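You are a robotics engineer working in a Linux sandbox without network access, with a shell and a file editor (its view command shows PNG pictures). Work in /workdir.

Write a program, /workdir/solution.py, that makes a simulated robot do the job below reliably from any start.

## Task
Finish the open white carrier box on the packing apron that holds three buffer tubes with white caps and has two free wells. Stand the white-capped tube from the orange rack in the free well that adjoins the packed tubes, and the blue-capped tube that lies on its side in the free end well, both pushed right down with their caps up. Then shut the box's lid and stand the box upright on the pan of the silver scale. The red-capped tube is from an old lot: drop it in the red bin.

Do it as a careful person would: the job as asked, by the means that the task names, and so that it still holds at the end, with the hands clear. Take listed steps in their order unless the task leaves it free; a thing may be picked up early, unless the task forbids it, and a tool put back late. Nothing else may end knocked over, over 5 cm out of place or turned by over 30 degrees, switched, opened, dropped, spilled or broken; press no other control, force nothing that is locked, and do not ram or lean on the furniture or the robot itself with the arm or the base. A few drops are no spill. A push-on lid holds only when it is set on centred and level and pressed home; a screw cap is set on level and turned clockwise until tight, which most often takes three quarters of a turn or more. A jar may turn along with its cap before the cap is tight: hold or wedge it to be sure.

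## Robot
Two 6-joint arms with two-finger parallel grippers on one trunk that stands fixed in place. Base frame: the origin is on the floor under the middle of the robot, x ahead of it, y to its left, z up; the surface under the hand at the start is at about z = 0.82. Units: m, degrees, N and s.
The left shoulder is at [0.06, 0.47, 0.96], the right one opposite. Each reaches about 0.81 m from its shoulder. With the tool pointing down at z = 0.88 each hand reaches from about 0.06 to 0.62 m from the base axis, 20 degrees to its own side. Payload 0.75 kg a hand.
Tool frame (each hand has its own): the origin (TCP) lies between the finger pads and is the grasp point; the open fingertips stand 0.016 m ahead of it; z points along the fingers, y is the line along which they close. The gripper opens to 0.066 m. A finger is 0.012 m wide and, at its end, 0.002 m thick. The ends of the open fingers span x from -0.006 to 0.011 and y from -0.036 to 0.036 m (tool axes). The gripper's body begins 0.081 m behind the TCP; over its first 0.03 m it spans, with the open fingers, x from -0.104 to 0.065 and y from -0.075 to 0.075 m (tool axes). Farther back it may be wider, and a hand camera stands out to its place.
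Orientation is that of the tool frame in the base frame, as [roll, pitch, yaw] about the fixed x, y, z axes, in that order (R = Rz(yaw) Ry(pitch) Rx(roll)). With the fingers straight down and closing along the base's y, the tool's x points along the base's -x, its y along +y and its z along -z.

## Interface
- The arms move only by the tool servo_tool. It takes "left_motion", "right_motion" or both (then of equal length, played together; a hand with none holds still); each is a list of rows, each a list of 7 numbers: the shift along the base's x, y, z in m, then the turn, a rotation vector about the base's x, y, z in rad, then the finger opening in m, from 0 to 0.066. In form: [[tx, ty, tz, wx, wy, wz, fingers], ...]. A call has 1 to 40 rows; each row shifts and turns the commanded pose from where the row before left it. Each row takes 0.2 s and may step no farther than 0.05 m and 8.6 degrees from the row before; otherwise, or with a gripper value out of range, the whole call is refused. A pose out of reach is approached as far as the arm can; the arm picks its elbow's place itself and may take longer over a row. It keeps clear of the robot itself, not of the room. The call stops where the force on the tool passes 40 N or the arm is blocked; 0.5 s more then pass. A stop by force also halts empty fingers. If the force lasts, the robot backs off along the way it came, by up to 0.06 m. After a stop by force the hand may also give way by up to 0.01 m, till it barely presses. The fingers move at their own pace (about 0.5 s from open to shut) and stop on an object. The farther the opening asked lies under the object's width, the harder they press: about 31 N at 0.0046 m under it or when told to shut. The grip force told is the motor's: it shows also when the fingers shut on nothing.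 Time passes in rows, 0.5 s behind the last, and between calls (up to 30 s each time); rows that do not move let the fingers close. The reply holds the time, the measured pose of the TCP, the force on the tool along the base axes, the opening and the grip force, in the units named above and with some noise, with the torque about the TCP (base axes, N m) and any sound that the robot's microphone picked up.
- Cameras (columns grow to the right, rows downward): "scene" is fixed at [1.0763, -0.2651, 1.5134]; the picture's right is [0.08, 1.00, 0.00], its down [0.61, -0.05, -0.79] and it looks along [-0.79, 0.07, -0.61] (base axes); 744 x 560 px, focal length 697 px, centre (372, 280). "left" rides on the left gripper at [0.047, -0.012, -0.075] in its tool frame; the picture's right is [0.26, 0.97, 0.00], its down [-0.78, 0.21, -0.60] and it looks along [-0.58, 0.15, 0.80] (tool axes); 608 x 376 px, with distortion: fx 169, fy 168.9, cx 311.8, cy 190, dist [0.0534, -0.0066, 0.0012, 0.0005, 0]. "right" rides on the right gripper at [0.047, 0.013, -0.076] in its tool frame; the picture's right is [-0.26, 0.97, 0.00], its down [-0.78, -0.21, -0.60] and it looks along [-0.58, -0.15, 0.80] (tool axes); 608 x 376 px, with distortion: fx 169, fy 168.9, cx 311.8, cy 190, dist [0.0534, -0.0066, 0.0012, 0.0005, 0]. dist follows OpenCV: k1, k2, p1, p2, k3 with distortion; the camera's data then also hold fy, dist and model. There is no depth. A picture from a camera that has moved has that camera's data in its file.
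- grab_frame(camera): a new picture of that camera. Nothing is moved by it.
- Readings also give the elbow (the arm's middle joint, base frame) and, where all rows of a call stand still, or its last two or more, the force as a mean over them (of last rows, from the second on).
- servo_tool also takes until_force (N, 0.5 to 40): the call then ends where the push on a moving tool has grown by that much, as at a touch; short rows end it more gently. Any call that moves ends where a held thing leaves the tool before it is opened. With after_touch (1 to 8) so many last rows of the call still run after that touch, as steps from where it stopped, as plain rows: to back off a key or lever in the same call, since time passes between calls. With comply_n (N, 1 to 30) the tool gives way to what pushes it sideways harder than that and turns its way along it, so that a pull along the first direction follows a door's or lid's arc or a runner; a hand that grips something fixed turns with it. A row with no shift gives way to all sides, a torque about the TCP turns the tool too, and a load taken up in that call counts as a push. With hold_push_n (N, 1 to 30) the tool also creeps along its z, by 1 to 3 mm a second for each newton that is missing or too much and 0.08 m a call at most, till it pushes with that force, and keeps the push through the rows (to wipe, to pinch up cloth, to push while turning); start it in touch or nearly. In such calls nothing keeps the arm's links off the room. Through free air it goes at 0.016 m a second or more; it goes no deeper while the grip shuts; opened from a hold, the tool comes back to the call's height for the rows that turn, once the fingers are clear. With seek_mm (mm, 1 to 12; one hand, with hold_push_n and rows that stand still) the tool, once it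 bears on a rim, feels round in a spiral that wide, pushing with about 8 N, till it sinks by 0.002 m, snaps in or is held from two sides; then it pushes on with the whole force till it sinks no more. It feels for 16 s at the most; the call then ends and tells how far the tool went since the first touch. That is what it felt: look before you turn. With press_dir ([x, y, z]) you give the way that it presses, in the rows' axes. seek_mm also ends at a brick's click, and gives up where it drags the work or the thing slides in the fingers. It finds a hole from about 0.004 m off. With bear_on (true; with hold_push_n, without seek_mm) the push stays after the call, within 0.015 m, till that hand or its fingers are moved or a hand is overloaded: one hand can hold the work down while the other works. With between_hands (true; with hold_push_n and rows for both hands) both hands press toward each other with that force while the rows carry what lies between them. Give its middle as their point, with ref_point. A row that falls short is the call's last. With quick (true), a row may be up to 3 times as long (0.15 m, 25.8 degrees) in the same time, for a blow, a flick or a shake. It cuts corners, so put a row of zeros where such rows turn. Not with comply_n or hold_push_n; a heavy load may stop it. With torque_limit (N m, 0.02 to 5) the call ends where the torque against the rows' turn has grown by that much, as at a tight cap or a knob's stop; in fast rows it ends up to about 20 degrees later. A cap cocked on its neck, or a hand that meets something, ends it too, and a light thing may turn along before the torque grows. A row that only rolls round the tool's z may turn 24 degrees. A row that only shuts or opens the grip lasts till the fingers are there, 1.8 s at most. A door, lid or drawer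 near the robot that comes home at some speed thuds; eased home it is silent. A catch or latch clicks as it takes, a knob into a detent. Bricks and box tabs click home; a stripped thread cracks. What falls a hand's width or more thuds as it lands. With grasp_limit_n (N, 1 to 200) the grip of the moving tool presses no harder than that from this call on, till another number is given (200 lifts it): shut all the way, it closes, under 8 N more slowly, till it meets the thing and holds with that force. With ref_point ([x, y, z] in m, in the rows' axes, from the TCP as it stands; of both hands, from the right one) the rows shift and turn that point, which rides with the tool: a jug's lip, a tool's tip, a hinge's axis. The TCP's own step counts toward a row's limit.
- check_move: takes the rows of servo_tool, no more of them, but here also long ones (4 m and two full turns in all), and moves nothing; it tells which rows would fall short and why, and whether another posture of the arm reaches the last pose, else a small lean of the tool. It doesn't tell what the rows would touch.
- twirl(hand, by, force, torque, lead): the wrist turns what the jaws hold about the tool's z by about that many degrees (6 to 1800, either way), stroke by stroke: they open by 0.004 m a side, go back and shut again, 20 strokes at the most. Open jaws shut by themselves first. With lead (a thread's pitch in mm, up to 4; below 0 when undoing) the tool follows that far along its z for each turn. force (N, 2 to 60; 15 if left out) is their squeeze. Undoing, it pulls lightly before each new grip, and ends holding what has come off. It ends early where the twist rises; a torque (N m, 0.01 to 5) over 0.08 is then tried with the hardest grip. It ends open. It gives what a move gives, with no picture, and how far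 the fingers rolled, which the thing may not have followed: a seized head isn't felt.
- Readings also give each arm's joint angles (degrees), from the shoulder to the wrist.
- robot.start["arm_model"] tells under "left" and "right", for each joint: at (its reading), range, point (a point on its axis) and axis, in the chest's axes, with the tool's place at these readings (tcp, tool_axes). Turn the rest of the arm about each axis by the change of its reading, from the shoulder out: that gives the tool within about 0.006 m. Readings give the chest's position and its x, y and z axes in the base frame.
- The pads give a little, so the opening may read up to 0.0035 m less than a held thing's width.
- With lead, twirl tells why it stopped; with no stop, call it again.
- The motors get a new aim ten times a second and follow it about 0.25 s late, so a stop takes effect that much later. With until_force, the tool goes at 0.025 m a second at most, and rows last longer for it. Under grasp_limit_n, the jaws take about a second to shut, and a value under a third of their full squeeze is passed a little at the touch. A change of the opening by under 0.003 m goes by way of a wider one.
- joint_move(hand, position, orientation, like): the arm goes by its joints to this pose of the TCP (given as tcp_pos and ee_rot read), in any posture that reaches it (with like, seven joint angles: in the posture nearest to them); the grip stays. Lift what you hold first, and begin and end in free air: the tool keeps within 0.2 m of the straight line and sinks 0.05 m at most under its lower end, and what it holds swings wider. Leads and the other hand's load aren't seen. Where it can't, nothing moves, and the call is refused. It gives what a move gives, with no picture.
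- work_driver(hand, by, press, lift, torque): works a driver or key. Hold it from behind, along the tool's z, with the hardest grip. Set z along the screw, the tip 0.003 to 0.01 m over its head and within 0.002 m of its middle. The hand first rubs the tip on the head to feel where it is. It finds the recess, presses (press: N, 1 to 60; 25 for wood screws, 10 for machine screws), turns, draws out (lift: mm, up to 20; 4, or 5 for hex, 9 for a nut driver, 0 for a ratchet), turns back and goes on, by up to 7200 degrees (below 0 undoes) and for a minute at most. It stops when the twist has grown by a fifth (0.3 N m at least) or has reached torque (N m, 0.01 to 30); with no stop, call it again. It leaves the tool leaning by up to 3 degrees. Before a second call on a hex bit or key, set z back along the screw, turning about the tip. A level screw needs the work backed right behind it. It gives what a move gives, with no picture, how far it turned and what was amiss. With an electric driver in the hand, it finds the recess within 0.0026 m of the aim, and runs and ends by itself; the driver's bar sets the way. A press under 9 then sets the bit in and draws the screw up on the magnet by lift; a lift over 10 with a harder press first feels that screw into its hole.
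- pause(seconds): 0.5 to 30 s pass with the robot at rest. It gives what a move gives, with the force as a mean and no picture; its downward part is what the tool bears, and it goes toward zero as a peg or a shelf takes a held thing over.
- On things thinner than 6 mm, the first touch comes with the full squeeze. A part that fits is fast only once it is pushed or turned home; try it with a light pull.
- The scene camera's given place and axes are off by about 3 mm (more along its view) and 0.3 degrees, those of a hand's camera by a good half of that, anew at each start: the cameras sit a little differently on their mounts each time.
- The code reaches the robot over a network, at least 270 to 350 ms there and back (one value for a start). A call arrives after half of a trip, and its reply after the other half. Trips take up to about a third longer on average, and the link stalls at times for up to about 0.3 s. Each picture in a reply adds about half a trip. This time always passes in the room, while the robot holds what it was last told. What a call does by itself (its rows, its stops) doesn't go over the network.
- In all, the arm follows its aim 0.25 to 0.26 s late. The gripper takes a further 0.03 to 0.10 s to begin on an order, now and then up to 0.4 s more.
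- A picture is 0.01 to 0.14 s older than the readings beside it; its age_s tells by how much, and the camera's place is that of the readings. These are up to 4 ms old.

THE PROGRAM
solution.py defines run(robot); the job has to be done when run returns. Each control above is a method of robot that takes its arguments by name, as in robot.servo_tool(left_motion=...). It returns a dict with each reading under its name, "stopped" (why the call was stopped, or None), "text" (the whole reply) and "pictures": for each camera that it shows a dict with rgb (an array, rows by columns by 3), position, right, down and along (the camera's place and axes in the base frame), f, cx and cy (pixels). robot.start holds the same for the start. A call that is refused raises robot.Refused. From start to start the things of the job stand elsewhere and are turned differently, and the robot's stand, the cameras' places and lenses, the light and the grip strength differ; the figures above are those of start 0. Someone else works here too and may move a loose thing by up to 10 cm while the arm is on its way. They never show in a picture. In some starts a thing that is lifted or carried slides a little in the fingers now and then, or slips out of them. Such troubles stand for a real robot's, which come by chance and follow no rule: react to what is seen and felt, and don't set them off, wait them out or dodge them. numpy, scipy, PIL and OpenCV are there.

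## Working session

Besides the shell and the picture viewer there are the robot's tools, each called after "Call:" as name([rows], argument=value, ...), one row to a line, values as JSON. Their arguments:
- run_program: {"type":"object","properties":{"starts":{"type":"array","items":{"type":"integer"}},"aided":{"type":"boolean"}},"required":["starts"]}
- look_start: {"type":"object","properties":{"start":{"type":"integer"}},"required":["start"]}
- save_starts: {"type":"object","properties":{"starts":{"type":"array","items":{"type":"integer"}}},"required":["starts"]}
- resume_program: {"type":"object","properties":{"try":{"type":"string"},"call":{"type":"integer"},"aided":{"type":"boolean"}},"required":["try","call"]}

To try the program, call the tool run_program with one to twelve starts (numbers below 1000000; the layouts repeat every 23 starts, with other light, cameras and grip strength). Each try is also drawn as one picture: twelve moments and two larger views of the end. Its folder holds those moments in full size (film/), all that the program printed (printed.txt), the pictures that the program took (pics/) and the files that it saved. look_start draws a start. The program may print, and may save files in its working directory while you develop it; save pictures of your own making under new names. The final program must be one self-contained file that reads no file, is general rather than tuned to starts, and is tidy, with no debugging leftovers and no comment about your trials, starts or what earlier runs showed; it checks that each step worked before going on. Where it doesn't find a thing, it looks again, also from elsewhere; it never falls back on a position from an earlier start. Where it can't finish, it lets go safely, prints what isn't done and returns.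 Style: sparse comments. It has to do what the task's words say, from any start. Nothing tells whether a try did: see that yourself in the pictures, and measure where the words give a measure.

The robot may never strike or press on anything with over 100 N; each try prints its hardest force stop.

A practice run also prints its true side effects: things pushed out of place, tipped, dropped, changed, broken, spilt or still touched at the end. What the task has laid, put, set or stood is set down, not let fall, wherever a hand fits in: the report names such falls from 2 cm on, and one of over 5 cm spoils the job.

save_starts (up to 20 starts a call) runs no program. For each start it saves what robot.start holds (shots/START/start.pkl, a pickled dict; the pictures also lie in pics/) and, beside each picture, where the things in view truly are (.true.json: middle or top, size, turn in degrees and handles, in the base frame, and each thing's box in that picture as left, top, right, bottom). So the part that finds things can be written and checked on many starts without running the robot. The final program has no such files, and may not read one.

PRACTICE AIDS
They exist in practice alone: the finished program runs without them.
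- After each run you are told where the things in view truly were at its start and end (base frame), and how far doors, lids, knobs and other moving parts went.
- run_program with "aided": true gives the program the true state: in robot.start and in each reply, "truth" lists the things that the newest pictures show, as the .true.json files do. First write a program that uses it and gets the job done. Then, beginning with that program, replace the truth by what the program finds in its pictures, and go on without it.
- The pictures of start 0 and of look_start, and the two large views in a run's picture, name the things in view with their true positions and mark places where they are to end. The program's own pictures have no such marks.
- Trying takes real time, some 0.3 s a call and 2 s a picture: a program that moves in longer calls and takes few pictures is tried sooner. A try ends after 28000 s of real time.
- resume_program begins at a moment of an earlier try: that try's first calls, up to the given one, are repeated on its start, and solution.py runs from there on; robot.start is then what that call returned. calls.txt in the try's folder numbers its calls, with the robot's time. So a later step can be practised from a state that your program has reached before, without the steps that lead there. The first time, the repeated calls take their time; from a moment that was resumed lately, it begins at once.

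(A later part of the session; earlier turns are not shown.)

```bash
cd /workdir && sed -n 420,900p solution.py
```

```text
        sight = np.r_[unit(-(pose.inv @ view.pose.p)), 0, 0, 0]
        motion = np.kron(np.eye(2), pose.R) @ carrier(view.pose, pose)
        sizes = np.sqrt(np.diag(motion @ doubt @ motion.T))
        return cov + np.outer(sight, sight) * sizes[2] ** 2 + level_spread(pose, 0, np.degrees(sizes[3:]) * (1, 1, 0))

    fits = ranked([fit(shape, [view], pose, cov, reaches=(3, 2, 1.5)) for pose in picked])
    return ranked([search(shape, [view], found.pose, play(found.pose), 1500, 2) for found in fits[:keep]])


def level_spread(pose, shift, degrees):
    """A covariance given along the base's axes, in the axes of a pose."""
    axes = np.kron(np.eye(2), pose.R)
    return axes.T @ spread(shift, degrees) @ axes


def spread(shift, degrees):
    """Covariance of a pose in its own axes."""
    return np.diag(np.r_[np.ones(3) * shift, np.radians(np.ones(3) * degrees)] ** 2 + 1e-12)


def carrier(source, target):
    """Takes a small motion of a frame to that of another frame that is rigid with it."""
    d = target.inv @ source
    return np.block([[d.R, np.cross(d.p, d.R.T).T], [np.zeros((3, 3)), d.R]])


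# ---------------------------------------------------------------- the things
# The carrier's frame: origin under its middle, x toward the hinge, y toward the packed end.

BENCH = 0.82
THINGS = RACK, SCALE, BIN, BOX, SPARE, WHITE_TUBE, BLUE_TUBE, RED_TUBE = (
    "rack", "scale", "bin", "box", "spare box", "white-capped tube", "blue-capped tube", "red-capped tube")
BOX_X, BOX_Y, BOX_TOP, CARD = 11 * MM, 40 * MM, 51 * MM, 0.6 * MM
PITCH, WELL_FLOOR, WELL_MOUTH = 15 * MM, 2 * MM, 32.5 * MM
LID, FLAP = 22 * MM, 11 * MM
TUBE, CAP, CAP_R, BODY_R = 47 * MM, 9 * MM, 6.5 * MM, 5.25 * MM
STRIPE = (28.7 * MM, 1.8 * MM, 32.8 * MM)


def lid_axes(lid):
    a = np.radians(lid)
    return np.array([-np.cos(a), 0, np.sin(a)]), np.array([-np.sin(a), 0, -np.cos(a)])


def box_plates(lid):
    a, b, h = BOX_X - CARD / 2, BOX_Y - CARD / 2, BOX_TOP
    out, inward = lid_axes(lid)
    hinge = np.array([BOX_X, -b, h])
    return [(np.array([-a, -b, 0]), 2 * b * Y, h * Z), (np.array([a, -b, 0]), 2 * b * Y, h * Z),
            (np.array([-a, -b, 0]), 2 * a * X, h * Z), (np.array([-a, b, 0]), 2 * a * X, h * Z),
            (hinge, 2 * b * Y, LID * out), (hinge + LID * out, 2 * b * Y, FLAP * inward)]


def cap_rings(tubes):
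    return [ring((0, (2 - i) * PITCH, WELL_FLOOR + TUBE), 6.2 * MM, -1, 14) for i in range(tubes)]


def box_shape(tubes, lid=120.0):
    a, b, h, c = BOX_X, BOX_Y, BOX_TOP, CARD
    level, thick, reach = STRIPE
    rim = [segment((c - a, c - b, h), (c - a, b - c, h), -X)]
    rim += [segment((c - a, s * (b - c), h), (a - c, s * (b - c), h), s * Y, step=1.5 * MM) for s in (-1, 1)]
    stripe = [segment((-a, -reach, level + s * thick / 2), (-a, reach, level + s * thick / 2), -s * Z, BLUE, 0.7)
              for s in (-1, 1)]
    stripe += [segment((-a, s * reach, level - thick / 3), (-a, s * reach, level + thick / 3), -s * Y, BLUE, 2.5)
               for s in (-1, 1)]

    def shape(eye):
        front, back, ends = eye[0] < -a, eye[0] > a, [eye[1] < -b, eye[1] > b]
        parts = rim + cap_rings(tubes) if lid > 45 else []
        if eye[0] < -a - 0.25 * norm(eye - level * Z):
            parts += stripe
        for sx, side in ((-1, front), (1, back)):
            if side:
                parts.append(segment((sx * a, -b, 0), (sx * a, b, 0), weight=0.6))
            for sy, end in zip((-1, 1), ends):
                if side or end:
                    parts.append(segment((sx * a, sy * b, 0), (sx * a, sy * b, h), weight=0.7))
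        for sy, end in zip((-1, 1), ends):
            if end:
                parts.append(segment((-a, sy * b, 0), (a, sy * b, 0), weight=0.6))
        out, _ = lid_axes(lid)
        corners = [np.array([a, s * b, h]) for s in (-1, 1)]
        parts += [segment(p, p + LID * out, weight=0.4) for p in corners]
        parts.append(segment(corners[0] + LID * out, corners[1] + LID * out, weight=0.4))
        if lid <= 45 or back:
            parts.append(segment(*corners, weight=0.4))
        return clear_of_plates(np.vstack(parts), eye, box_plates(lid))

    return shape


FEET = np.array([(x, y, 0) for x in (-14, 14) for y in (-58, 58)]) * MM


def spare_shape(eye):
    """The other box, by the black fixture that it stands in."""
    parts, wall = [segment((-BOX_X, -BOX_Y, BOX_TOP), (-BOX_X, BOX_Y, BOX_TOP), weight=0.5)], 0.021 * Z
    for out, along, inner in ((21.5 * MM * X, 66.5 * MM * Y, BOX_X * X), (66.5 * MM * Y, 21.5 * MM * X, BOX_Y * Y)):
        for s in (-1, 1):
            near = (eye - s * out) @ (s * out) > 0
            middle, side = s * out - 0.006 * Z * near, (BOX_X, BOX_Y, 0) - inner
            parts.append(segment(middle - along, middle + along, s * out + (eye - middle) * near, step=5 * MM))
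            if near:
                parts.append(segment(s * inner + wall - side, s * inner + wall + side, Z, weight=1.5))
    parts.append(segment((0.022, -BOX_Y, 0.07), (0.022, BOX_Y, 0.07), weight=0.3))
    parts += [segment((s * BOX_X, t * BOX_Y, 0.022), (s * BOX_X, t * BOX_Y, BOX_TOP), weight=0.5)
              for s in (-1, 1) for t in (-1, 1)]
    return clear_of_plates(np.vstack(parts), eye, box_plates(120)[:5])


# A tube's frame: origin in the middle of its cap, z away from its tip. The label's blue band goes only part way round.
TIP, BAND = (CAP / 2 - TUBE) * Z, -28.8 * MM * Z


def tube_shape(channel=None, upright=False):
    """The cap's colour is in the channel; a white cap that stands upright is brightest on top."""
    look = {} if channel is None else {"channel": channel}

    def shape(eye):
        across = unit(eye * (1, 1, 0))
        side, parts = np.cross(Z, across), []
        for radius, low, high, cap in ((BODY_R, TIP, -CAP / 2 * Z, False), (CAP_R, -CAP / 2 * Z, CAP / 2 * Z, True)):
            near = min(radius / norm(eye[:2]), 0.9)
            for s in (-1, 1):
                out = radius * (near * across + s * np.sqrt(1 - near ** 2) * side)
                parts.append(segment(out + low, out + high, -out if cap and look else None,
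                                     step=(1.2 if cap else 2) * MM, **(look if cap else {})))
        lit = upright and not look and unit(eye)[2] > 0.25
        for radius, level, up in ((BODY_R, TIP[2], -1), (CAP_R, -CAP / 2, -1), (CAP_R, CAP / 2, 1)):
            cap = radius == CAP_R
            if lit and up > 0:
                parts.append(ring(level * Z, 6.2 * MM, -1, 24))
                continue
            rows = ring(level * Z, radius, n=24, **(look if cap else {}))
            rows[:, 6:9] = -up * Z * bool(cap and look)
            far = (eye[2] - level) * up > 0 and (up > 0 or not cap)
            parts.append(rows[rows[:, :3] @ across / radius * (-1 if far else 1) > 0.3])
        for s in (-1, 1):
            rows = ring(BAND + s * 1.1 * MM * Z, BODY_R, n=24, channel=BLUE, due=0.25)
            rows[:, 6:9] = -s * Z
            parts.append(rows[rows[:, :3] @ across > 0.4 * BODY_R])
        return np.vstack(parts)

    return shape


RACK_X, RACK_Y, RACK_TOP = 68 * MM, 29 * MM, 22 * MM
RACK_HOLES = np.array([(26 * MM * i, 13 * MM * j, RACK_TOP) for i in range(-2, 3) for j in (-1, 1)])


def rack_shape(eye):
    parts = [ring(hole, 6.3 * MM, 1, 8, weight=0.7) for hole in RACK_HOLES]
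    for out, along in ((RACK_X * X, RACK_Y * Y), (RACK_Y * Y, RACK_X * X)):
        for out in (out, -out):
            level = 0 * Z if (eye - out) @ out > 0 else RACK_TOP * Z
            parts.append(segment(out - along + level, out + along + level, -out - (eye - level) * (level[2] == 0),
                                 ORANGE, step=5 * MM))
    return np.vstack(parts)


# The scale's frame: x away from its display.
SCALE_X, SCALE_Y, SCALE_TOP, PAN = 77 * MM, 69.5 * MM, 18 * MM, np.array([18, 0, 18]) * MM


def scale_shape(_eye):
    r, up = 19 * MM, SCALE_TOP * Z
    parts = [ring(up + np.array([-58, -45, 2]) * MM, 9 * MM, 1, 12)]
    for s in (-1, 1):
        parts += [segment(up + (r - SCALE_X, s * SCALE_Y, 0), up + (SCALE_X - r, s * SCALE_Y, 0), step=6 * MM),
                  segment(up + (s * SCALE_X, r - SCALE_Y, 0), up + (s * SCALE_X, SCALE_Y - r, 0), step=6 * MM),
                  segment(up + (-0.058 + s * 0.012, -0.03, 0), up + (-0.058 + s * 0.012, 0.03, 0), step=6 * MM),
                  segment(up + (-0.07, s * 0.03, 0), up + (-0.046, s * 0.03, 0), step=6 * MM)]
        for t in (-1, 1):
            arc = ring(up + (s * (SCALE_X - r), t * (SCALE_Y - r), 0), r, n=20)
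            parts.append(arc[(s * arc[:, 4] > 0.1) & (-t * arc[:, 3] > 0.1)])
    return np.vstack(parts)


# The bin's frame: y away from its low end.
BIN_CORNERS = MM * np.array([(i * x, j * y, z) for x, y, z in ((46, 65, 0), (48.5, 67.5, 68))
                             for i in (-1, 1) for j in (-1, 1)])


def bin_shape(eye):
    middle = BIN_CORNERS.mean(0)
    sight = (BIN_CORNERS - eye) @ aligning(Z, middle - eye)
    outline = BIN_CORNERS[cv2.convexHull((sight[:, :2] / sight[:, 2:]).astype(np.float32), returnPoints=False)[:, 0]]
    return np.vstack([segment(a, b, 2 * middle - a - b, RED, step=7 * MM)
                      for a, b in zip(outline, np.roll(outline, 1, 0)) if min(a[2], b[2]) == 0 or max(a[1], b[1]) > 0])


# Sections of a finger, from its tip back: the tool's z, the least and the greatest x, the thickness.
FINGER = np.array([[16, -2, 8.5, 2], [-20, -10, 19, 12], [-52, -17, 30, 19], [-60, -16, 26, 19]]) * MM


def finger_corners(width, side):
    return np.array([(x, side * (width / 2 + t), z)
                     for z, low, high, thick in FINGER for x in (low, high) for t in (0, thick)])


def finger_points(width):
    points = []
    for z in np.linspace(FINGER[0, 0], -0.08, 13):
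        low, high, thick = (np.interp(-z, -FINGER[:, 0], column) for column in FINGER.T[1:])
        across = np.linspace(low, high, int((high - low) / 0.009) + 2)
        points += [(x, side * (width / 2 + t), z) for x in across for side in (-1, 1) for t in (0, thick)]
    return np.array(points)


def finger_shape(width):
    parts = []
    for s in (-1, 1):
        low, high, low_back, high_back = np.array(
            [(-1.3, 0, 16), (8.3, 0, 16), (-11.1, 2.4 * s, -14), (14.4, 13.6 * s, -14)]) * MM + s * width / 2 * Y
        parts += [segment(low, high, Z - s * Y, step=1.4 * MM), segment(low, low_back, -X - s * Y, step=3.2 * MM),
                  segment(high, high_back, X, step=3.2 * MM)]
    return lambda eye: np.vstack(parts)


def block_points(low, high, step=0.02):
    axes = [np.linspace(a, b, int((b - a) / step) + 2) for a, b in zip(low, high)]
    return np.stack(np.meshgrid(*axes), -1).reshape(-1, 3)


HAND_PARTS = [block_points(np.array(low) * MM, np.array(high) * MM) for low, high in (
    ((-22, -75, -125), (30, 75, -81)), ((35, -24, -100), (65, 24, -75)),
    ((-104, -23, -125), (-25, 23, -81)), ((-35, -35, -235), (35, 35, -130)))]
HAND_BODY = np.vstack(HAND_PARTS)


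# ---------------------------------------------------------------- arms

JOINTS = [0, 1, 3, 4, 5, 6]
OPEN = 0.066


class Chain:
    """Forward and inverse kinematics of one arm."""

    def __init__(self, start, side):
        model, chest = start["arm_model"][side], np.array(start["chest position"])
        self.at = np.radians(model["at"])[JOINTS]
        self.low, self.high = np.radians(model["range"])[JOINTS].T
        self.points = np.array(model["point"])[JOINTS] + chest
        self.axes = unit(np.array(model["axis"])[JOINTS])
        self.tool = Pose(model["tcp"] + chest, Rotation.from_matrix(np.array(model["tool_axes"]).T).as_matrix())
        self.shoulder, self.wrist = self.points[1], self.tool.inv @ self.points[4]
        self.stretch = norm(self.points[2] - self.shoulder) + norm(self.points[4] - self.points[2])

    def links(self, q):
        R, t, axes, points = np.eye(3), np.zeros(3), [], []
        for axis, point, change in zip(self.axes, self.points, q - self.at):
            axes.append(R @ axis)
            points.append(R @ point + t)
            step = turn(axis * change)
            R, t = R @ step, t + R @ (point - step @ point)
        return Pose(t, R) @ self.tool, np.array(axes), np.array(points)

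    def jacobian(self, q):
        now, axes, points = self.links(q)
        return np.vstack([np.cross(axes, now.p - points).T, axes.T])

    def forward(self, q):
        return self.links(q)[0]

    def inverse(self, goal, q, steps=40):
        """Joint angles near q for a pose, or None."""
        for _ in range(steps):
            now, axes, points = self.links(q)
            miss = np.r_[goal.p - now.p, 0.3 * rotvec(goal.R @ now.R.T)]
            if norm(miss) < 2e-6:
                return q
            J = np.vstack([np.cross(axes, now.p - points).T, 0.3 * axes.T])
            d = np.linalg.solve(J.T @ J + (1e-7 + 0.02 * miss @ miss) * np.eye(6), J.T @ miss)
            q = q + d * min(1.0, 0.5 / np.abs(d).max())
        return q if norm(miss) < 2e-4 else None

    def solve(self, goal):
        """Joint angles for a pose with the elbow up and the wrist unflipped, or None."""
        wrist = goal @ self.wrist - self.shoulder
        if not 0.2 < norm(wrist) < self.stretch:
            return None
        q = np.radians([0, 25, 70, 0, 60, 0])
        q[0] = self.at[0] + np.radians(wrap(heading(wrist) - heading(self.points[4] - self.shoulder)))
        twist = self.forward(q).R.T @ goal.R
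        q[5] = np.arctan2(twist[1, 0] - twist[0, 1], twist[0, 0] + twist[1, 1])
        q = self.inverse(goal, q)
        if q is None:
            return None
        if np.sin(q[4]) < 0:
            q = q * (1, 1, 1, 1, -1, 1) + (0, 0, 0, np.pi, 0, np.pi)
        q = np.radians(wrap(np.degrees(q)))
        return q if self.strain(q) < np.inf else None

    def strain(self, q):
        """How near the joints are to their ends, to full stretch and to a straight wrist."""
        spare = np.degrees(np.r_[q - self.low, self.high - q, 2.4 - abs(q[3]), q[4], q[2]])
        least, plenty = np.r_[[4] * 13, 10, 32], np.r_[[20] * 13, 28, 68]
        cost = np.r_[[1] * 14, 5] @ np.maximum((plenty - spare) / (plenty - least), 0) ** 2
        return cost if (spare > least).all() else np.inf


class Play:
    """Learns by how much each joint's command must lead it: friction, sag and a drifting rest.

    The last six states are the error in the commanded pose that the program keeps track of."""

    def __init__(self):
        self.state = np.radians(np.r_[0.2, 1.05, 0.45, 0.22, 0.22, 0.25, 0, 2.4, 0.8, 2, 1.5, 0, np.zeros(12)])
        doubt = np.r_[0.08, 0.25, 0.15, 0.1, 0.1, 0.12, 0, 0.8, 0.8, 1.5, 1.5, 0, [0.1] * 6, [0] * 6]
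        self.cov = np.diag(np.radians(doubt) ** 2)
        self.doubt_command(0.01, 1.5)

    def doubt_command(self, shift, degrees):
        self.cov[18:, :] = self.cov[:, 18:] = 0
        self.cov[18:, 18:] = spread(shift, degrees)

    def lead(self, J, way):
        return self.state[:6] * way + self.state[6:12] * J[2] + self.state[12:18]

    def learn(self, J, R, lag, way, travel):
        self.cov[12:18, 12:18] += np.diag(np.radians(0.02 + 0.004 * np.degrees(travel) * np.ones(6)) ** 2)
        inverse = J.T @ np.linalg.inv(J @ J.T + 1e-5 * np.eye(6))
        H = np.hstack([np.diag(way), np.diag(J[2]), np.eye(6), inverse[:, :3], inverse[:, 3:] @ R])
        noise = np.diag(np.where(way == 0, self.state[:6], 0) ** 2 + np.radians(0.05) ** 2)
        noise = noise + inverse @ spread(0.5 * MM, 0.14) @ inverse.T
        gain = self.cov @ H.T @ np.linalg.inv(H @ self.cov @ H.T + noise)
        self.state += gain @ (lag - self.lead(J, way))
        self.cov -= gain @ H @ self.cov
        self.state[:6] = np.maximum(self.state[:6], np.radians(0.03))
        error, self.state[18:] = self.state[18:].copy(), 0
        return error


class Arm:
    """Goals are true poses of the tool; joint angles are always those that the motors read."""

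    def __init__(self, rig, side):
        self.rig, self.world, self.side, self.camera = rig, rig.world, side, side + " camera"
        self.chain, self.play, self.opening = Chain(rig.state, side), Play(), OPEN
        self.q = np.radians(self.value("joint angles"))[JOINTS]
        self.world.add_arm(self)
        self.sense()
        self.mount = self.chain.forward(self.q).inv @ View(rig.state["pictures"][side]).pose
        self.world.put(self.camera, self.mount, spread([0.0012, 0.0012, 0.0018], 0.2), side)
        self.command = self.chain.forward(self.q)
        self.learn(self.q, np.zeros(6), 0.0)

    def value(self, name):
        return np.array(self.rig.state[f"{self.side}_{name}"])

    @property
    def tool(self):
        return self.world.pose(self.side)

    @property
    def width(self):
        return float(self.value("grip_width"))

    @property
    def load(self):
        return next((name for name in THINGS if self.world.parent.get(name) == self.side), None)

    def sense(self):
        """Takes the joint angles from the last reply, refined by the finer reading of the tool's place."""
        coarse = np.radians(self.value("joint angles"))[JOINTS]
        J, miss = self.chain.jacobian(coarse)[:3], self.value("tcp_pos") - self.chain.forward(coarse).p
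        q = coarse + J.T @ np.linalg.solve(J @ J.T + 1e-3 * np.eye(3), miss)
        self.world.loosen(self.side, q - self.q)
        self.q = q

    def tool_at(self, q):
        return self.chain.forward(q + self.world.offsets(self.side, q)) @ self.world.value[self.side]

    def joints(self, goal, near=None):
        def offsets(q):
            return self.world.offsets(self.side, q)

        goal = goal @ self.world.value[self.side].inv
        q = self.chain.solve(goal) if near is None else self.chain.inverse(goal, near + offsets(near))
        return None if q is None else q - offsets(q - offsets(q))

    def send(self, poses, opening=None, **options):
        if opening is not None:
            self.opening = float(np.clip(opening, 0.0, OPEN))
        rows = []
        for pose in poses:
            d, w = pose.p - self.command.p, rotvec(pose.R @ self.command.R.T)
            n = int(max(norm(d) / 0.049, np.degrees(norm(w)) / 8.4)) + 1
            rows += [[*map(float, np.r_[d, w] / n), self.opening]] * n
            self.command = pose
        for i in range(0, len(rows), 40):
            self.rig.state = self.rig.robot.servo_tool(**{f"{self.side}_motion": rows[i:i + 40]}, **options)
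            for arm in self.rig.arms.values():
                arm.sense()
            if self.rig.state["stopped"]:
                self.command = self.chain.forward(self.q)
                self.play.doubt_command(0.4 * MM, 0.1)
                break
        if self.load and self.opening == 0 and self.width < 0.005:
            raise Lost(self.release(spread(0.03, 20)))
        return not self.rig.state["stopped"]

    def release(self, cov):
        """Notes that the hand no longer holds its load."""
        name = self.load
        self.world.attach(name, None, cov)
        return name

    def learn(self, aim, way, travel):
        error = self.play.learn(self.chain.jacobian(self.q), self.command.R, aim - self.q, way, travel)
        self.command = Pose(self.command.p - error[:3], self.command.R @ turn(-error[3:]))

    def follow(self, path, opening=None, free=True, **options):
        """Runs through joint angles, each command leading by the joint's play; at the end it lets the joints rest."""
        start = before = self.q
        aims, way = [], np.zeros(6)
        for q in path:
            J = self.chain.jacobian(q)
            moving = np.abs(q - before) > np.radians(0.025)
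            way = np.where(moving, np.sign(q - before), way)
            if not aims:
                aims.append(before + self.play.lead(J, 0.7 * way))
            aims.append(q + self.play.lead(J, way))
            before = np.where(moving, q, before)
        aim = aims[-1]
        aims += [aim] * 2 + [q + self.play.lead(J, 0.15 * way)] * free
        done = self.send([self.chain.forward(q) for q in aims], opening, **options)
        if done and free:
            went = self.q - start
            moved, urged = np.abs(went) > np.radians(0.12), (path[-1] - start) * way > np.radians(0.2)
            sure = np.where(moved, (np.sign(went) == way) | (np.abs(went) > 0.05), urged)
            self.learn(np.where(sure, aim, aims[-1]), np.where(sure, way, 0), np.abs(went).max())
        return done

    def line(self, goal, step=0.02, begin=None):
        """Joint angles along the straight way to a pose, or None."""
        q = self.q if begin is None else begin
        begin, path = self.tool_at(q), []
        d = goal.minus(begin)
        n = int(max(norm(d[:3]) / step, np.degrees(norm(d[3:])) / 6)) + 1
        for i in range(1, n + 1):
            q = self.joints(begin.toward(goal, i / n), q)
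            if q is None or (q < self.chain.low).any() or (q > self.chain.high).any():
                return None
            path.append(q)
        return path

    def sweep(self, begin, goal):
        """Joint angles along the straight way in joint space."""
        poses = [self.chain.forward(begin + (goal - begin) * s) for s in np.linspace(0, 1, 9)]
        steps = np.array([b.minus(a) for a, b in zip(poses, poses[1:])])
        n = int(8 * max(np.linalg.norm(steps[:, :3], axis=1).max() / 0.03,
                        np.degrees(np.linalg.norm(steps[:, 3:], axis=1).max()) / 7.5,
                        np.degrees(np.abs(goal - begin).max()) / 80)) + 1
        return [begin + (goal - begin) * i / n for i in range(1, n + 1)]

    def move(self, goal, step=0.02, **options):
        path = self.line(goal, step)
        if path is None:
            raise Unreachable(f"the {self.side} arm does not reach")
        return self.follow(path, **options)

    def settle(self, goal, within, point):
        """Moves until a point of the tool is where the goal has it, within so much along each base axis."""
        for _ in range(4):
            if (np.abs(self.tool @ point - goal @ point) < within).all():
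                break
            self.move(goal, 0.008)

    def grip(self, opening, **options):
        self.send([self.command] * 3, opening, **options)
        return self.width


# ---------------------------------------------------------------- where everything is

SLACK = np.radians([0.08, 0.12, 0.12, 0.4, 0.35, 0.3])
```

```bash
cd /workdir && sed -n 900,1425p solution.py
```

```text
class World:
    """A Kalman filter over a tree of frames: the things, the cameras and the errors in the arms' readings."""

    def __init__(self):
        self.value, self.parent, self.arms, self.stale, self.cov = {}, {}, {}, set(), np.zeros((0, 0))

    def slot(self, name):
        first = 6 * list(self.value).index(name)
        return slice(first, first + 6)

    def put(self, name, value, cov, parent=None):
        if name not in self.value:
            self.cov = np.pad(self.cov, (0, 6))
        self.value[name], self.parent[name] = value, parent
        self.stale.discard(name)
        own = self.slot(name)
        self.cov[own, :] = self.cov[:, own] = 0
        self.cov[own, own] = cov

    def saved(self):
        return dict(self.value), self.cov.copy()

    def restore(self, saved):
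        self.value, self.cov = dict(saved[0]), saved[1].copy()

    def forget(self, name):
        self.stale.add(name)

    def knows(self, name):
        return name is None or (name in self.value and name not in self.stale and self.knows(self.parent[name]))

    def add_arm(self, arm):
        self.arms[arm.side] = arm
        for part, size in (("zero", np.radians([1.2, 1, 1, 3, 2.5, 3])), ("slack", SLACK),
                           ("sag", np.radians([0.01, 1.5, 1.5, 4, 4, 0.01]))):
            self.put((arm.side, part), np.zeros(6), np.diag(size ** 2))
        self.put(arm.side, Pose(), spread(0.001, 0.2))

    def loosen(self, side, turned):
        own, kept = self.slot((side, "slack")), np.exp(-np.abs(turned) / 0.25)
        self.value[side, "slack"] *= kept
        self.cov[own, :] *= kept[:, None]
        self.cov[:, own] *= kept
        self.cov[own, own] += np.diag((1 - kept ** 2) * SLACK ** 2)

    def blur(self, name, cov):
        self.cov[self.slot(name), self.slot(name)] += cov

    def offsets(self, side, q):
        lever = self.arms[side].chain.jacobian(q)[2]
        return self.value[side, "zero"] + self.value[side, "slack"] + self.value[side, "sag"] * lever

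    def place(self, name):
        """A frame's pose, and how it depends on the states."""
        H = np.zeros((6, len(self.cov)))
        if name is None:
            return Pose(), H
        if name in self.arms:
            chain, q = self.arms[name].chain, self.arms[name].q
            base, J = chain.forward(q + self.offsets(name, q)), chain.jacobian(q)
            motion = np.vstack([base.R.T @ J[:3], base.R.T @ J[3:]])
            for part, lever in (("zero", 1), ("slack", 1), ("sag", J[2])):
                H[:, self.slot((name, part))] = motion * lever
        else:
            base, H = self.place(self.parent[name])
        pose = base @ self.value[name]
        H = carrier(base, pose) @ H
        H[:, self.slot(name)] += np.eye(6)
        return pose, H

    def pose(self, name):
        return self.place(name)[0]

    def between(self, name, other):
        """A frame's pose in another one, and how it depends on the states."""
        (pose, H), (base, G) = self.place(name), self.place(other)
        return base.inv @ pose, H - carrier(base, pose) @ G

    def doubt(self, name, other=None):
        H = self.between(name, other)[1]
        return H @ self.cov @ H.T

    def attach(self, name, parent, cov):
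        """Lets a frame ride on another one from now on."""
        (pose, H), own = self.between(name, parent), self.slot(name)
        change = np.eye(len(self.cov))
        change[own] = H
        self.value[name], self.parent[name], self.cov = pose, parent, change @ self.cov @ change.T
        self.blur(name, cov)

    def revise(self, H, before, shift, after):
        """Takes in that H times the states, known with covariance `before`, is off by `shift`."""
        gain = self.cov @ H.T @ np.linalg.inv(before)
        self.cov = self.cov - gain @ (before - after) @ gain.T
        self.cov = (self.cov + self.cov.T) / 2
        for name, d in zip(list(self.value), (gain @ shift).reshape(-1, 6)):
            value = self.value[name]
            self.value[name] = value.nudged(d) if isinstance(value, Pose) else value + d


# ---------------------------------------------------------------- the robot among the things

SIDES = ("left", "right")
PARKED = np.radians([-5, -50, 120, 0, 90, 0])
NEAR_SIDE, HEADROOM = 0.51, 0.1  # beyond the near side stand fixtures that are not all known
CAPS = {WHITE_TUBE: None, BLUE_TUBE: BLUE, RED_TUBE: RED}
BLOCKS = {BOX: [((-BOX_X, -BOX_Y, 0), (BOX_X, BOX_Y, BOX_TOP))],
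          "lid": [((0.016, -BOX_Y, 0.056), (0.023, BOX_Y, 0.072)), ((0.0125, -BOX_Y, 0.072), (0.02, BOX_Y, 0.076))],
          SPARE: [((-0.022, -0.067, -0.006), (0.022, 0.067, 0)), ((-0.023, -0.047, 0), (0.023, 0.047, 0.076))],
          RACK: [((-RACK_X, -RACK_Y, 0), (RACK_X, RACK_Y, RACK_TOP))],
          SCALE: [((-SCALE_X, -SCALE_Y, 0), (SCALE_X, SCALE_Y, SCALE_TOP))],
          BIN: [((-0.052, -0.072, 0), (0.052, 0.072, 0.07))],
          **{tube: [((-CAP_R, -CAP_R, TIP[2]), (CAP_R, CAP_R, CAP / 2))] for tube in CAPS}}


def cheapest(options, what, most=12):
    cost, *choice = min(options, key=lambda option: option[0], default=(np.inf,))
    if not cost < most:
        raise Unreachable(f"no way to {what}")
    return choice


class Rig:
    def __init__(self, robot):
        self.robot, self.state, self.world, self.lid = robot, robot.start, World(), 120.0
        self.arms = {side: Arm(self, side) for side in SIDES}
        self.world.put("scene camera", View(robot.start["pictures"]["scene"]).pose, spread([0.003, 0.003, 0.005], 0.3))

    def other(self, arm):
        return self.arms[SIDES[arm.side == "left"]]

    def free_arms(self):
        return [arm for arm in self.arms.values() if not arm.load]

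    def look(self, source, picture=None):
        view = View(picture or self.robot.grab_frame(camera=source)["pictures"][source])
        if source in self.arms:
            self.world.loosen(source, np.full(6, 0.015))
        view.camera = source + " camera"
        view.pose, view.unmasked = self.world.pose(view.camera), view.free.copy()
        for arm in self.arms.values():
            parts = [arm.tool @ finger_corners(arm.width, side) for side in (-1, 1)]
            if arm.side != source:
                joints, thick = arm.chain.links(arm.q)[2], 0.04 * np.vstack([np.eye(3), -np.eye(3)])
                parts += [arm.tool @ part for part in HAND_PARTS]
                parts += [np.vstack([joints[a] + thick, joints[b] + thick]) for a, b in ((1, 2), (2, 4))]
            for points in parts:
                points = points[(view.pose.inv @ points)[:, 2] > 0.01]
                if len(points) > 2:
                    cover(view.free, view.project(points), 0, 2)
        return view

    def match(self, view, name, shape, loose=0.0, noise=(0.25 * MM, 0.4), begin=None):
        """Fits a thing's shape in a view, as far as the world and a further covariance let it move."""
        view.pose = self.world.pose(view.camera)
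        prior, H = self.world.pose(name), self.world.between(name, view.camera)[1]
        cov = H @ self.world.cov @ H.T + spread(*noise) + loose
        if begin:
            found = fit(shape, [view], prior, cov, begin, (3, 2, 1.5, 1.5))
        else:
            rows = in_picture(view, prior, shape(prior.inv @ view.pose.p))[0][::5]
            J = pixel_jacobian(view, prior, rows[:, :3]).reshape(-1, 6)
            play = np.sqrt((J @ cov * J).sum() / max(len(rows), 1))
            tries, keep = int(np.clip(150 * play ** 2, 400, 20000)), 2 + int(min(play, 8) / 2)
            found = search(shape, [view], prior, cov, tries, keep)
        found.loose, found.revision = loose, (H, cov, found.pose.minus(prior), found.cov)
        return found

    def observe(self, view, name, shape, least, wider=(), **options):
        """Lets the world learn from a view of a thing, which may have moved by one of the wider covariances.

        Gives the fit's merit beyond the least that is accepted, or 0."""
        found = self.match(view, name, shape, **options)
        for loose in wider:
            if found.merit < least + 0.2:
                moved = self.match(view, name, shape, loose, **options)
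                found = moved if moved.merit > found.merit + 0.025 else found
        if found.merit > least:
            self.world.blur(name, found.loose)
            self.world.revise(*found.revision)
        return max(found.merit - least, 0)

    def calibrate(self, arm, view):
        view.free, masked = view.unmasked, view.free
        self.observe(view, arm.side, finger_shape(arm.width), 0.55, noise=(0.4 * MM, 0.05))
        view.free, view._slopes = masked, {}

    def body(self, arm, q):
        """Points on the hand and the arm behind the fingers, with their radii."""
        joints = arm.chain.links(q)[2]
        limbs = np.vstack([np.linspace(joints[1], joints[2], 6), np.linspace(joints[2], joints[4], 9)])
        return np.vstack([arm.tool_at(q) @ HAND_BODY, limbs]), np.r_[np.zeros(len(HAND_BODY)), np.full(15, 0.045)]

    def surroundings(self, arm, skip=(), others=(), depth=np.inf):
        """A function that gives the distance of points from the bench, the things and the other arm's postures."""
        blocks = [(self.world.pose(name).inv, *np.array(block)) for name in THINGS
                  if self.world.knows(name) and name not in skip and name != arm.load
                  for block in BLOCKS[name] + BLOCKS["lid"] * (name == BOX and self.lid > 45)]
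        other, trees = self.other(arm), []
        for q in others:
            points, radii = self.body(other, q)
            tree = cKDTree(np.vstack([points, other.tool_at(q) @ self.tips(other)]))
            trees.append((tree, np.pad(radii, (0, tree.n - len(radii)))))

        def distance(points, bench=BENCH):
            gaps = [points[:, 2] - bench, np.hypot(*points[:, :2].T) - 0.05, depth - points[:, 0]]
            for tree, radii in trees:
                apart, nearest = tree.query(points)
                gaps.append(apart - radii[nearest] - 0.012)
            for inverse, low, high in blocks:
                d = np.abs(inverse @ points - (low + high) / 2) - (high - low) / 2
                gaps.append(np.linalg.norm(np.maximum(d, 0), axis=1) + np.minimum(d.max(1), 0))
            return np.min(gaps, 0)

        return distance

    def tips(self, arm, width=None):
        """Points on the fingers and on what they hold, in the tool's frame."""
        held = [self.world.value[arm.load] @ block_points(*BLOCKS[arm.load][0])] if arm.load else []
        return np.vstack([finger_points(arm.width if width is None else width), *held])

    def room(self, arm, q, distance, tips, bench=BENCH):
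        """Clearance of the hand's body and of its tips."""
        points, radii = self.body(arm, q)
        return (distance(points) - radii).min(), distance(arm.tool_at(q) @ tips, bench).min()

    def cost(self, arm, goal, distance, tips, gap):
        """How awkward a pose is, with the fingers wanted a gap away from everything but the bench."""
        q = arm.joints(goal)
        if q is None:
            return np.inf
        body, tip = self.room(arm, q, distance, tips, 0.0)
        return arm.chain.strain(q) + np.exp((0.012 - body) / 0.008) + np.exp((gap - tip) / 0.002)

    def park(self, arm):
        if np.abs(arm.q - PARKED).max() > 0.1:
            self.travel(arm, PARKED)

    def park_both(self):
        for arm in sorted(self.arms.values(), key=lambda arm: -arm.tool.p[2]):
            self.park(arm)

    def travel(self, arm, goal, opening=None, clear=0.04):
        """Goes to a pose or to joint angles, and back again if it is stopped on the way."""
        goal = arm.joints(goal) if isinstance(goal, Pose) else goal
        if goal is None:
            raise Unreachable(f"the {arm.side} arm does not reach")
        path = [arm.q] + self.route(arm, goal, opening, clear)
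        if not arm.follow(path[1:], opening):
            arm.grip(arm.opening)  # shows whether a load has slipped out here
            reached = np.argmin([norm(q - arm.q) for q in path])
            arm.follow(path[max(reached - 1, 0)::-1])
            raise Failed(f"the {arm.side} arm was stopped on its way")

    def route(self, arm, goal, opening, clear):
        """The lowest way to joint angles that keeps clear of everything."""
        distance, tips = self.surroundings(arm, others=[self.other(arm).q]), self.tips(arm, opening)
        ends = [min(self.room(arm, q, distance, tips)) for q in (arm.q, goal)]
        best, least = (-np.inf, None), []
        for points in (arm.tool @ tips, arm.tool_at(goal) @ tips):
            least.append((BENCH + HEADROOM - points[:, 2].min()) * (points[:, 0].max() > NEAR_SIDE))
        for lift in (0, 0.02, 0.04, 0.065, 0.1, 0.15, 0.22):
            over = [self.raised(arm, q, max(lift, height)) for q, height in zip((arm.q, goal), least)]
            legs = zip([arm.q, *over], [*over, goal])
            path = [q for a, b in legs if np.abs(a - b).max() > 1e-4 for q in arm.sweep(a, b)] or [goal]
            places = np.array([arm.chain.forward(q).p for q in [arm.q] + path])
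            gone = np.cumsum(np.linalg.norm(np.diff(places, axis=0), axis=1))
            wanted = np.minimum(np.minimum(ends[0] + 0.25 * gone, ends[1] + 0.25 * (gone[-1] - gone)) - 0.004, clear)
            spare = min(min(self.room(arm, q, distance, tips)) - w for q, w in zip(path, wanted))
            best = max(best, (spare, path), key=lambda pair: pair[0])
            if spare > 0:
                break
        if best[0] < -0.75 * clear:
            raise Unreachable(f"no clear way for the {arm.side} arm")
        return best[1]

    @staticmethod
    def raised(arm, q, height):
        """The hand straight above where it is at q, or else lifted from the shoulder."""
        above = arm.joints(arm.tool_at(q).shifted(height * Z), q)
        if above is None or arm.chain.strain(above) > 0.3 + arm.chain.strain(q):
            above = q + np.eye(6)[1] * height / arm.chain.jacobian(q)[2, 1]
        return above


# ---------------------------------------------------------------- finding things

UPRIGHT, LYING = Pose(BENCH * Z), Pose((BENCH + CAP_R) * Z, tool_axes(0, 92))
# How a thing rests and how well its level is known; a spot on it, the cue (channel, size, contrast) that marks the
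# spot and the radius at which the cue has faded; from how far and how steeply to look; the merit that proves a find.
Sign = namedtuple("Sign", "rest level spot cue radius far steep proof")
SIGNS = {RACK: Sign(UPRIGHT, 0.2 * MM, RACK_TOP * Z, (ORANGE, 151, 0.3), None, 0.19, 88, 0.33),
         SCALE: Sign(UPRIGHT, 0.2 * MM, np.array([-58, -45, 20]) * MM, (GREY, 25, -0.25), 0.0155, 0.24, 88, 0.4),
         BIN: Sign(UPRIGHT, 0.2 * MM, 0.035 * Z, (RED, 201, 0.4), None, 0.26, 88, 0.34),
         BOX: Sign(UPRIGHT, 0.2 * MM, 0.049 * Z, (GREY, 25, 0.2), None, 0.16, 88, 0.38),
         SPARE: Sign(UPRIGHT.shifted(0.006 * Z), 0.5 * MM, FEET[3], (GREY, 61, -0.5), None, 0.2, 88, 0.34),
         WHITE_TUBE: Sign(LYING, 0.3 * MM, 0 * Z, None, None, 0.15, 88, 0.42),
         BLUE_TUBE: Sign(LYING, 0.3 * MM, 0 * Z, (BLUE, 25, 0.12), 0.018, 0.15, 88, 0.36),
         RED_TUBE: Sign(LYING.shifted(0.002 * Z), 2 * MM, 0 * Z, (RED, 25, 0.16), 0.018, 0.15, 88, 0.26)}
SHUT_BOX = Sign(UPRIGHT, 0.2 * MM, 0.025 * Z, None, None, 0.16, 40, 0.42)
APRON = np.array([[0.235, -0.62], [0.72, 0.62]])
LOOKOUTS = [np.array([x, y, BENCH]) for x in (0.35, 0.55) for y in (0, 0.22, -0.22, 0.42, -0.42)]


def standing(shift, yaw):
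    """Covariance of a thing that stands on the bench."""
    return spread([shift, shift, 0.2 * MM], [0.15, 0.15, yaw])


class Scout(Rig):
    def __init__(self, robot):
        super().__init__(robot)
        self.packed, self.last = 3, {}

    def sign(self, name):
        return SHUT_BOX if name == BOX and self.lid <= 45 else SIGNS[name]

    def bare_shape(self, name):
        if name in CAPS:
            return tube_shape(CAPS[name])
        return {BOX: box_shape(min(self.packed, 4), self.lid), SPARE: spare_shape, RACK: rack_shape,
                SCALE: scale_shape, BIN: bin_shape}[name]

    def shape(self, name):
        """A thing's shape, less what the box, the packed caps or the rack hide of a tube."""
        if name not in CAPS:
            return self.bare_shape(name)
        outline, plates, sunk = tube_shape(CAPS[name], self.world.pose(name).R[2, 2] > 0.8), [], None
        if self.world.knows(BOX):
            box = self.world.between(BOX, name)[0]
            caps = (np.array([-CAP_R, BOX_Y, 0.047]), 2 * CAP_R * X, (0.5 * MM - self.packed * PITCH - 0.002) * Y)
            plates = [(box @ corner, box.R @ u, box.R @ v) for corner, u, v in box_plates(self.lid) + [caps]]
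        if self.world.knows(RACK):
            tube = self.world.between(name, RACK)[0]
            sunk = tube if (np.abs(tube.p[:2]) < (RACK_X, RACK_Y)).all() else None

        def shape(eye):
            rows = clear_of_plates(outline(eye), eye, plates)
            return rows[(sunk @ rows[:, :3])[:, 2] > RACK_TOP] if sunk else rows

        return shape

    def in_sight(self, view, name, share=0.6):
        pose, view.pose = self.world.pose(name), self.world.pose(view.camera)
        rows = self.shape(name)(pose.inv @ view.pose.p)
        return len(in_picture(view, pose, rows)[0]) > share * len(rows)

    def see(self, view, name, least=0.39, wider=()):
        return self.observe(view, name, self.shape(name), least, wider)

    def see_together(self, views, name, loose, gain=0.04):
        """Learns from views that must agree, by a gain in merit, that a thing has moved; gives their merits."""
        before, outcomes = self.world.saved(), []
        for moved, order in ((0, views), (1, views), (1, views[::-1])):
            self.world.restore(before)
            self.world.blur(name, moved * loose)
            merits = {view: self.see(view, name) for view in order}
            outcomes.append((sum(merits.values()) - gain * moved, merits, self.world.saved()))
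        _, merits, after = max(outcomes, key=lambda outcome: outcome[0])
        self.world.restore(after)
        return [merits[view] for view in views]

    def survey(self, source, but=None, picture=None):
        """Takes a picture and learns from the larger things in it where the camera truly is."""
        view = self.look(source, picture)
        for name in (RACK, SCALE, BOX):
            if name != but and self.world.knows(name) and self.in_sight(view, name):
                self.see(view, name)
        view.pose = self.world.pose(view.camera)
        return view

    def eyeing(self, arm, target, far, head, dip, roll=0):
        """The tool's pose that shows a target just clear of the fingertips."""
        camera, sight = self.world.value[arm.camera].p, about(Z, head) @ about(Y, dip) @ X
        R = tool_axes(head, 98 - dip, roll)
        return holding(aligning(R @ unit([-0.16, -10 * camera[1], 1]), sight) @ R, target - far * sight, camera)

    def peer(self, target, far, but=None, depth=np.inf, opening=OPEN, steep=88, facing=0):
        """Looks down on a place with the hand that gets there best; with a loaded one only if it must."""
        options = []
        for arm in self.arms.values():
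            swing, distance = wrap(heading(target - arm.chain.shoulder) - facing), self.surroundings(arm, depth=depth)
            width, burden = (None, 5) if arm.load else (opening, 0)
            for share, dip in product((0, 0.25, 0.5, 1), (88, 75, 62, 50, 35)):
                goal = self.eyeing(arm, target, far, facing + share * swing, dip)
                cost = ((steep - dip) / 30) ** 2 + (share * swing / steep) ** 2 + norm(goal.p - arm.tool.p) + burden
                options.append((cost + self.cost(arm, goal, distance, self.tips(arm, width), 0.02), arm, goal, width))
        arm, goal, width = cheapest(options, "look there")
        self.park(self.other(arm))
        self.travel(arm, goal, width)
        return self.survey(arm.side, but)

    def lookouts(self, name, last, scene):
        """Views that may show a thing: the scene camera's, then the hands', beginning where the thing was last."""
        if name != BOX:
            if scene:
                yield scene
            self.park_both()
            yield self.survey("scene")
        targets = LOOKOUTS if last is None else sorted([last, *LOOKOUTS], key=lambda target: norm(target - last))
        for target in targets[:2 if name == SPARE else None]:
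            with suppress(Unreachable):
                yield self.peer(target, 0.28, depth=np.inf if target is last else NEAR_SIDE, opening=0.01,
                                steep=self.sign(name).steep)

    def candidates(self, view, name, near=None, within=0.05):
        """Fits of a thing on the apron, best first: where its cue shows, and with or without it right at a place."""
        sign, free = self.sign(name), view.free.copy()
        for other in (RACK, BIN, BOX, SPARE) + (SCALE,) * (name == SPARE):
            if self.world.knows(other):
                corners = self.world.pose(other) @ np.vstack([block_points(*block) for block in BLOCKS[other]])
                if (view.pose.inv @ corners)[:, 2].min() > 0.02:
                    cover(free, view.project(corners), 0, 4)
        rows, columns = 2 * np.array(np.nonzero(free[::2, ::2]))
        pixels = np.c_[columns, rows].astype(float)
        places = view.onto(pixels, (sign.rest @ sign.spot)[2])
        keep = ((places[:, :2] > APRON[0]) & (places[:, :2] < APRON[1])).all(1)
        keep &= np.linalg.norm(places - view.pose.p, axis=1) < view.f[0] / 350
        if sign.cue:
            keep &= view.patches(*sign.cue)[rows, columns]
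        if sign.radius and keep.any():
            channel, _, contrast = sign.cue
            keep[keep] = view.contrast(places[keep], sign.radius, channel, np.sign(contrast)) > 0.7 * abs(contrast)
        if near is not None:
            apart = np.linalg.norm(places[:, :2] - near[:2], axis=1)
            keep = (keep & (apart < within)) | (apart < 0.012)
        fits = hunt(view, self.bare_shape(name), sign.rest, sign.spot, pixels[keep], self.world.doubt(view.camera))
        for found in fits:
            found.merit += self.further_merit(view, name, found.pose)
        return sorted(fits, key=lambda found: -found.merit)

    def further_merit(self, view, name, pose):
        """What else speaks for a find: the box's three caps, the spare box's white in its black fixture,
        a cap's colour, that a white tube's edges end with it."""
        def values(channel, points):
            return sample(view.channels[channel], view.project(pose @ points))

        def score(shape, at):
            return fit(shape, [view], at, spread(0.4 * MM, 0.5), reaches=(2, 1.5)).score

        if name == BOX and self.lid > 45:
            return 0.4 * (score(lambda eye: np.vstack(cap_rings(3)), pose) - 0.6)
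        if name == SPARE:
            card = segment((0, -0.03, 0.03), (0, 0.03, 0.03))[:, :3] + BOX_X * X * np.sign((pose.inv @ view.pose.p)[0])
            return 0.4 * min(np.median(values(GREY, card)) - np.median(values(GREY, FEET)) - 0.6, 0.15)
        if name not in CAPS:
            return 0.0
        line = np.outer(np.arange(-0.052, 0.013, 0.002), Z)
        red = (name != RED_TUBE) * 1.5 * np.clip(np.sort(values(RED, line))[-2] - 0.08, 0, 0.2)
        if name != WHITE_TUBE:
            own = view.contrast(pose @ np.outer((-0.002, 0, 0.002), Z), 0.018, CAPS[name], rank=6).min()
            return min(1.5 * (own - 0.15), 0.15) - red
        if self.world.knows(BLUE_TUBE) and norm(pose @ (TIP / 2) - self.world.pose(BLUE_TUBE) @ (TIP / 2)) < 0.02:
            return -1.0
        beyond = max(score(tube_shape(), pose.shifted(way * pose.R[:, 2])) for way in (-0.05, 0.05))
        return -red - max(beyond - 0.27, 0)

    def adopt(self, view, name, found):
        """Puts a thing into the world where a hunt found it."""
        sign, axis = SIGNS[name], 2 if name in CAPS else 0
        R = about(Z, heading(found.pose.R[:, axis]) - heading(sign.rest.R[:, axis])) @ sign.rest.R
        pose = Pose((*found.pose.p[:2], sign.rest.p[2]), R)
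        self.world.put(name, pose, level_spread(pose, [0.03, 0.03, sign.level], [0.2, 0.2, 10]))
        self.observe(view, name, self.shape(name), -1, begin=found.pose)

    def find(self, name, scene=None):
        """Hunts for a thing in one view after another, and has a close look at what may be it."""
        sign, last, doubted = self.sign(name), self.last.get(name), []
        for view in self.lookouts(name, last, scene):
            for found in self.candidates(view, name, None if sign.cue else last, 0.17)[:2]:
                spot = found.pose @ sign.spot
                again = any(norm(spot - other) < 0.025 for other in doubted)
                if found.merit > sign.proof + (0.1 if name in (RACK, SCALE, BIN, SPARE) else 0.2 if again else np.inf):
                    return self.adopt(view, name, found)
                if again or found.merit < 0.7 * sign.proof:
                    continue
                doubted.append(spot)
                trusted = name in (RACK, RED_TUBE) or (last is not None and norm(spot - last) < 0.14)
                with suppress(Unreachable):
                    close = self.peer(found.pose @ np.mean(BLOCKS[name][0], 0), sign.far,
                                      depth=np.inf if trusted else NEAR_SIDE, steep=sign.steep)
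                    for better in self.candidates(close, name, spot)[:1]:
                        if better.merit > sign.proof:
                            return self.adopt(close, name, better)
        raise Missing(f"the {name} is nowhere to be seen")

    def find_in_rack(self, name):
        """Looks for the hole from which a pale tube stands out."""
        view = self.peer(self.world.pose(RACK) @ (0.03 * Z), 0.19, RACK)
        if not self.see(view, RACK, 0.36, [standing(0.01, 6)]):
            raise Lost(RACK)
        view.pose, rack = self.world.pose(view.camera), self.world.pose(RACK)
        over_holes = RACK_HOLES[:, None] + np.outer((0, 0.004, 0.008, 0.014), Z)
        tint = sample(view.channels[ORANGE], view.project(rack @ over_holes))
        pale = (np.median(tint) - tint.max(1)) / np.median(tint)
        if pale.max() > 0.3:
            place = Pose(RACK_HOLES[pale.argmax()] * (1, 1, 0) + 0.003 * Z - TIP)
            self.world.put(name, place, spread([0.7 * MM, 0.7 * MM, 0.3 * MM], [1, 1, 0.1]), RACK)
            self.see(view, name, 0.3)
        else:
            self.last[name] = rack.p

    def lose(self, name):
        """Forgets where a thing is, but for where to begin looking."""
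        place = np.r_[self.world.pose(name).p[:2], BENCH]
        self.world.forget(name)
        if name == RACK and self.world.parent.get(WHITE_TUBE) == RACK:
            self.world.forget(WHITE_TUBE)
        self.last[name] = place
        if name == WHITE_TUBE and norm(place - self.world.pose(RACK).p) < 0.1:
            del self.last[name]

    def need(self, *names):
        for name in names:
            if name == WHITE_TUBE and not self.world.knows(name) and name not in self.last:
                self.need(RACK)
                self.find_in_rack(name)
            if name == WHITE_TUBE and not self.world.knows(name):
                with suppress(Missing):
                    self.need(BLUE_TUBE)  # in glare it would pass for the white one
            if not self.world.knows(name):
                self.find(name)

    def look_round(self):
        pictures = self.robot.start["pictures"]
```

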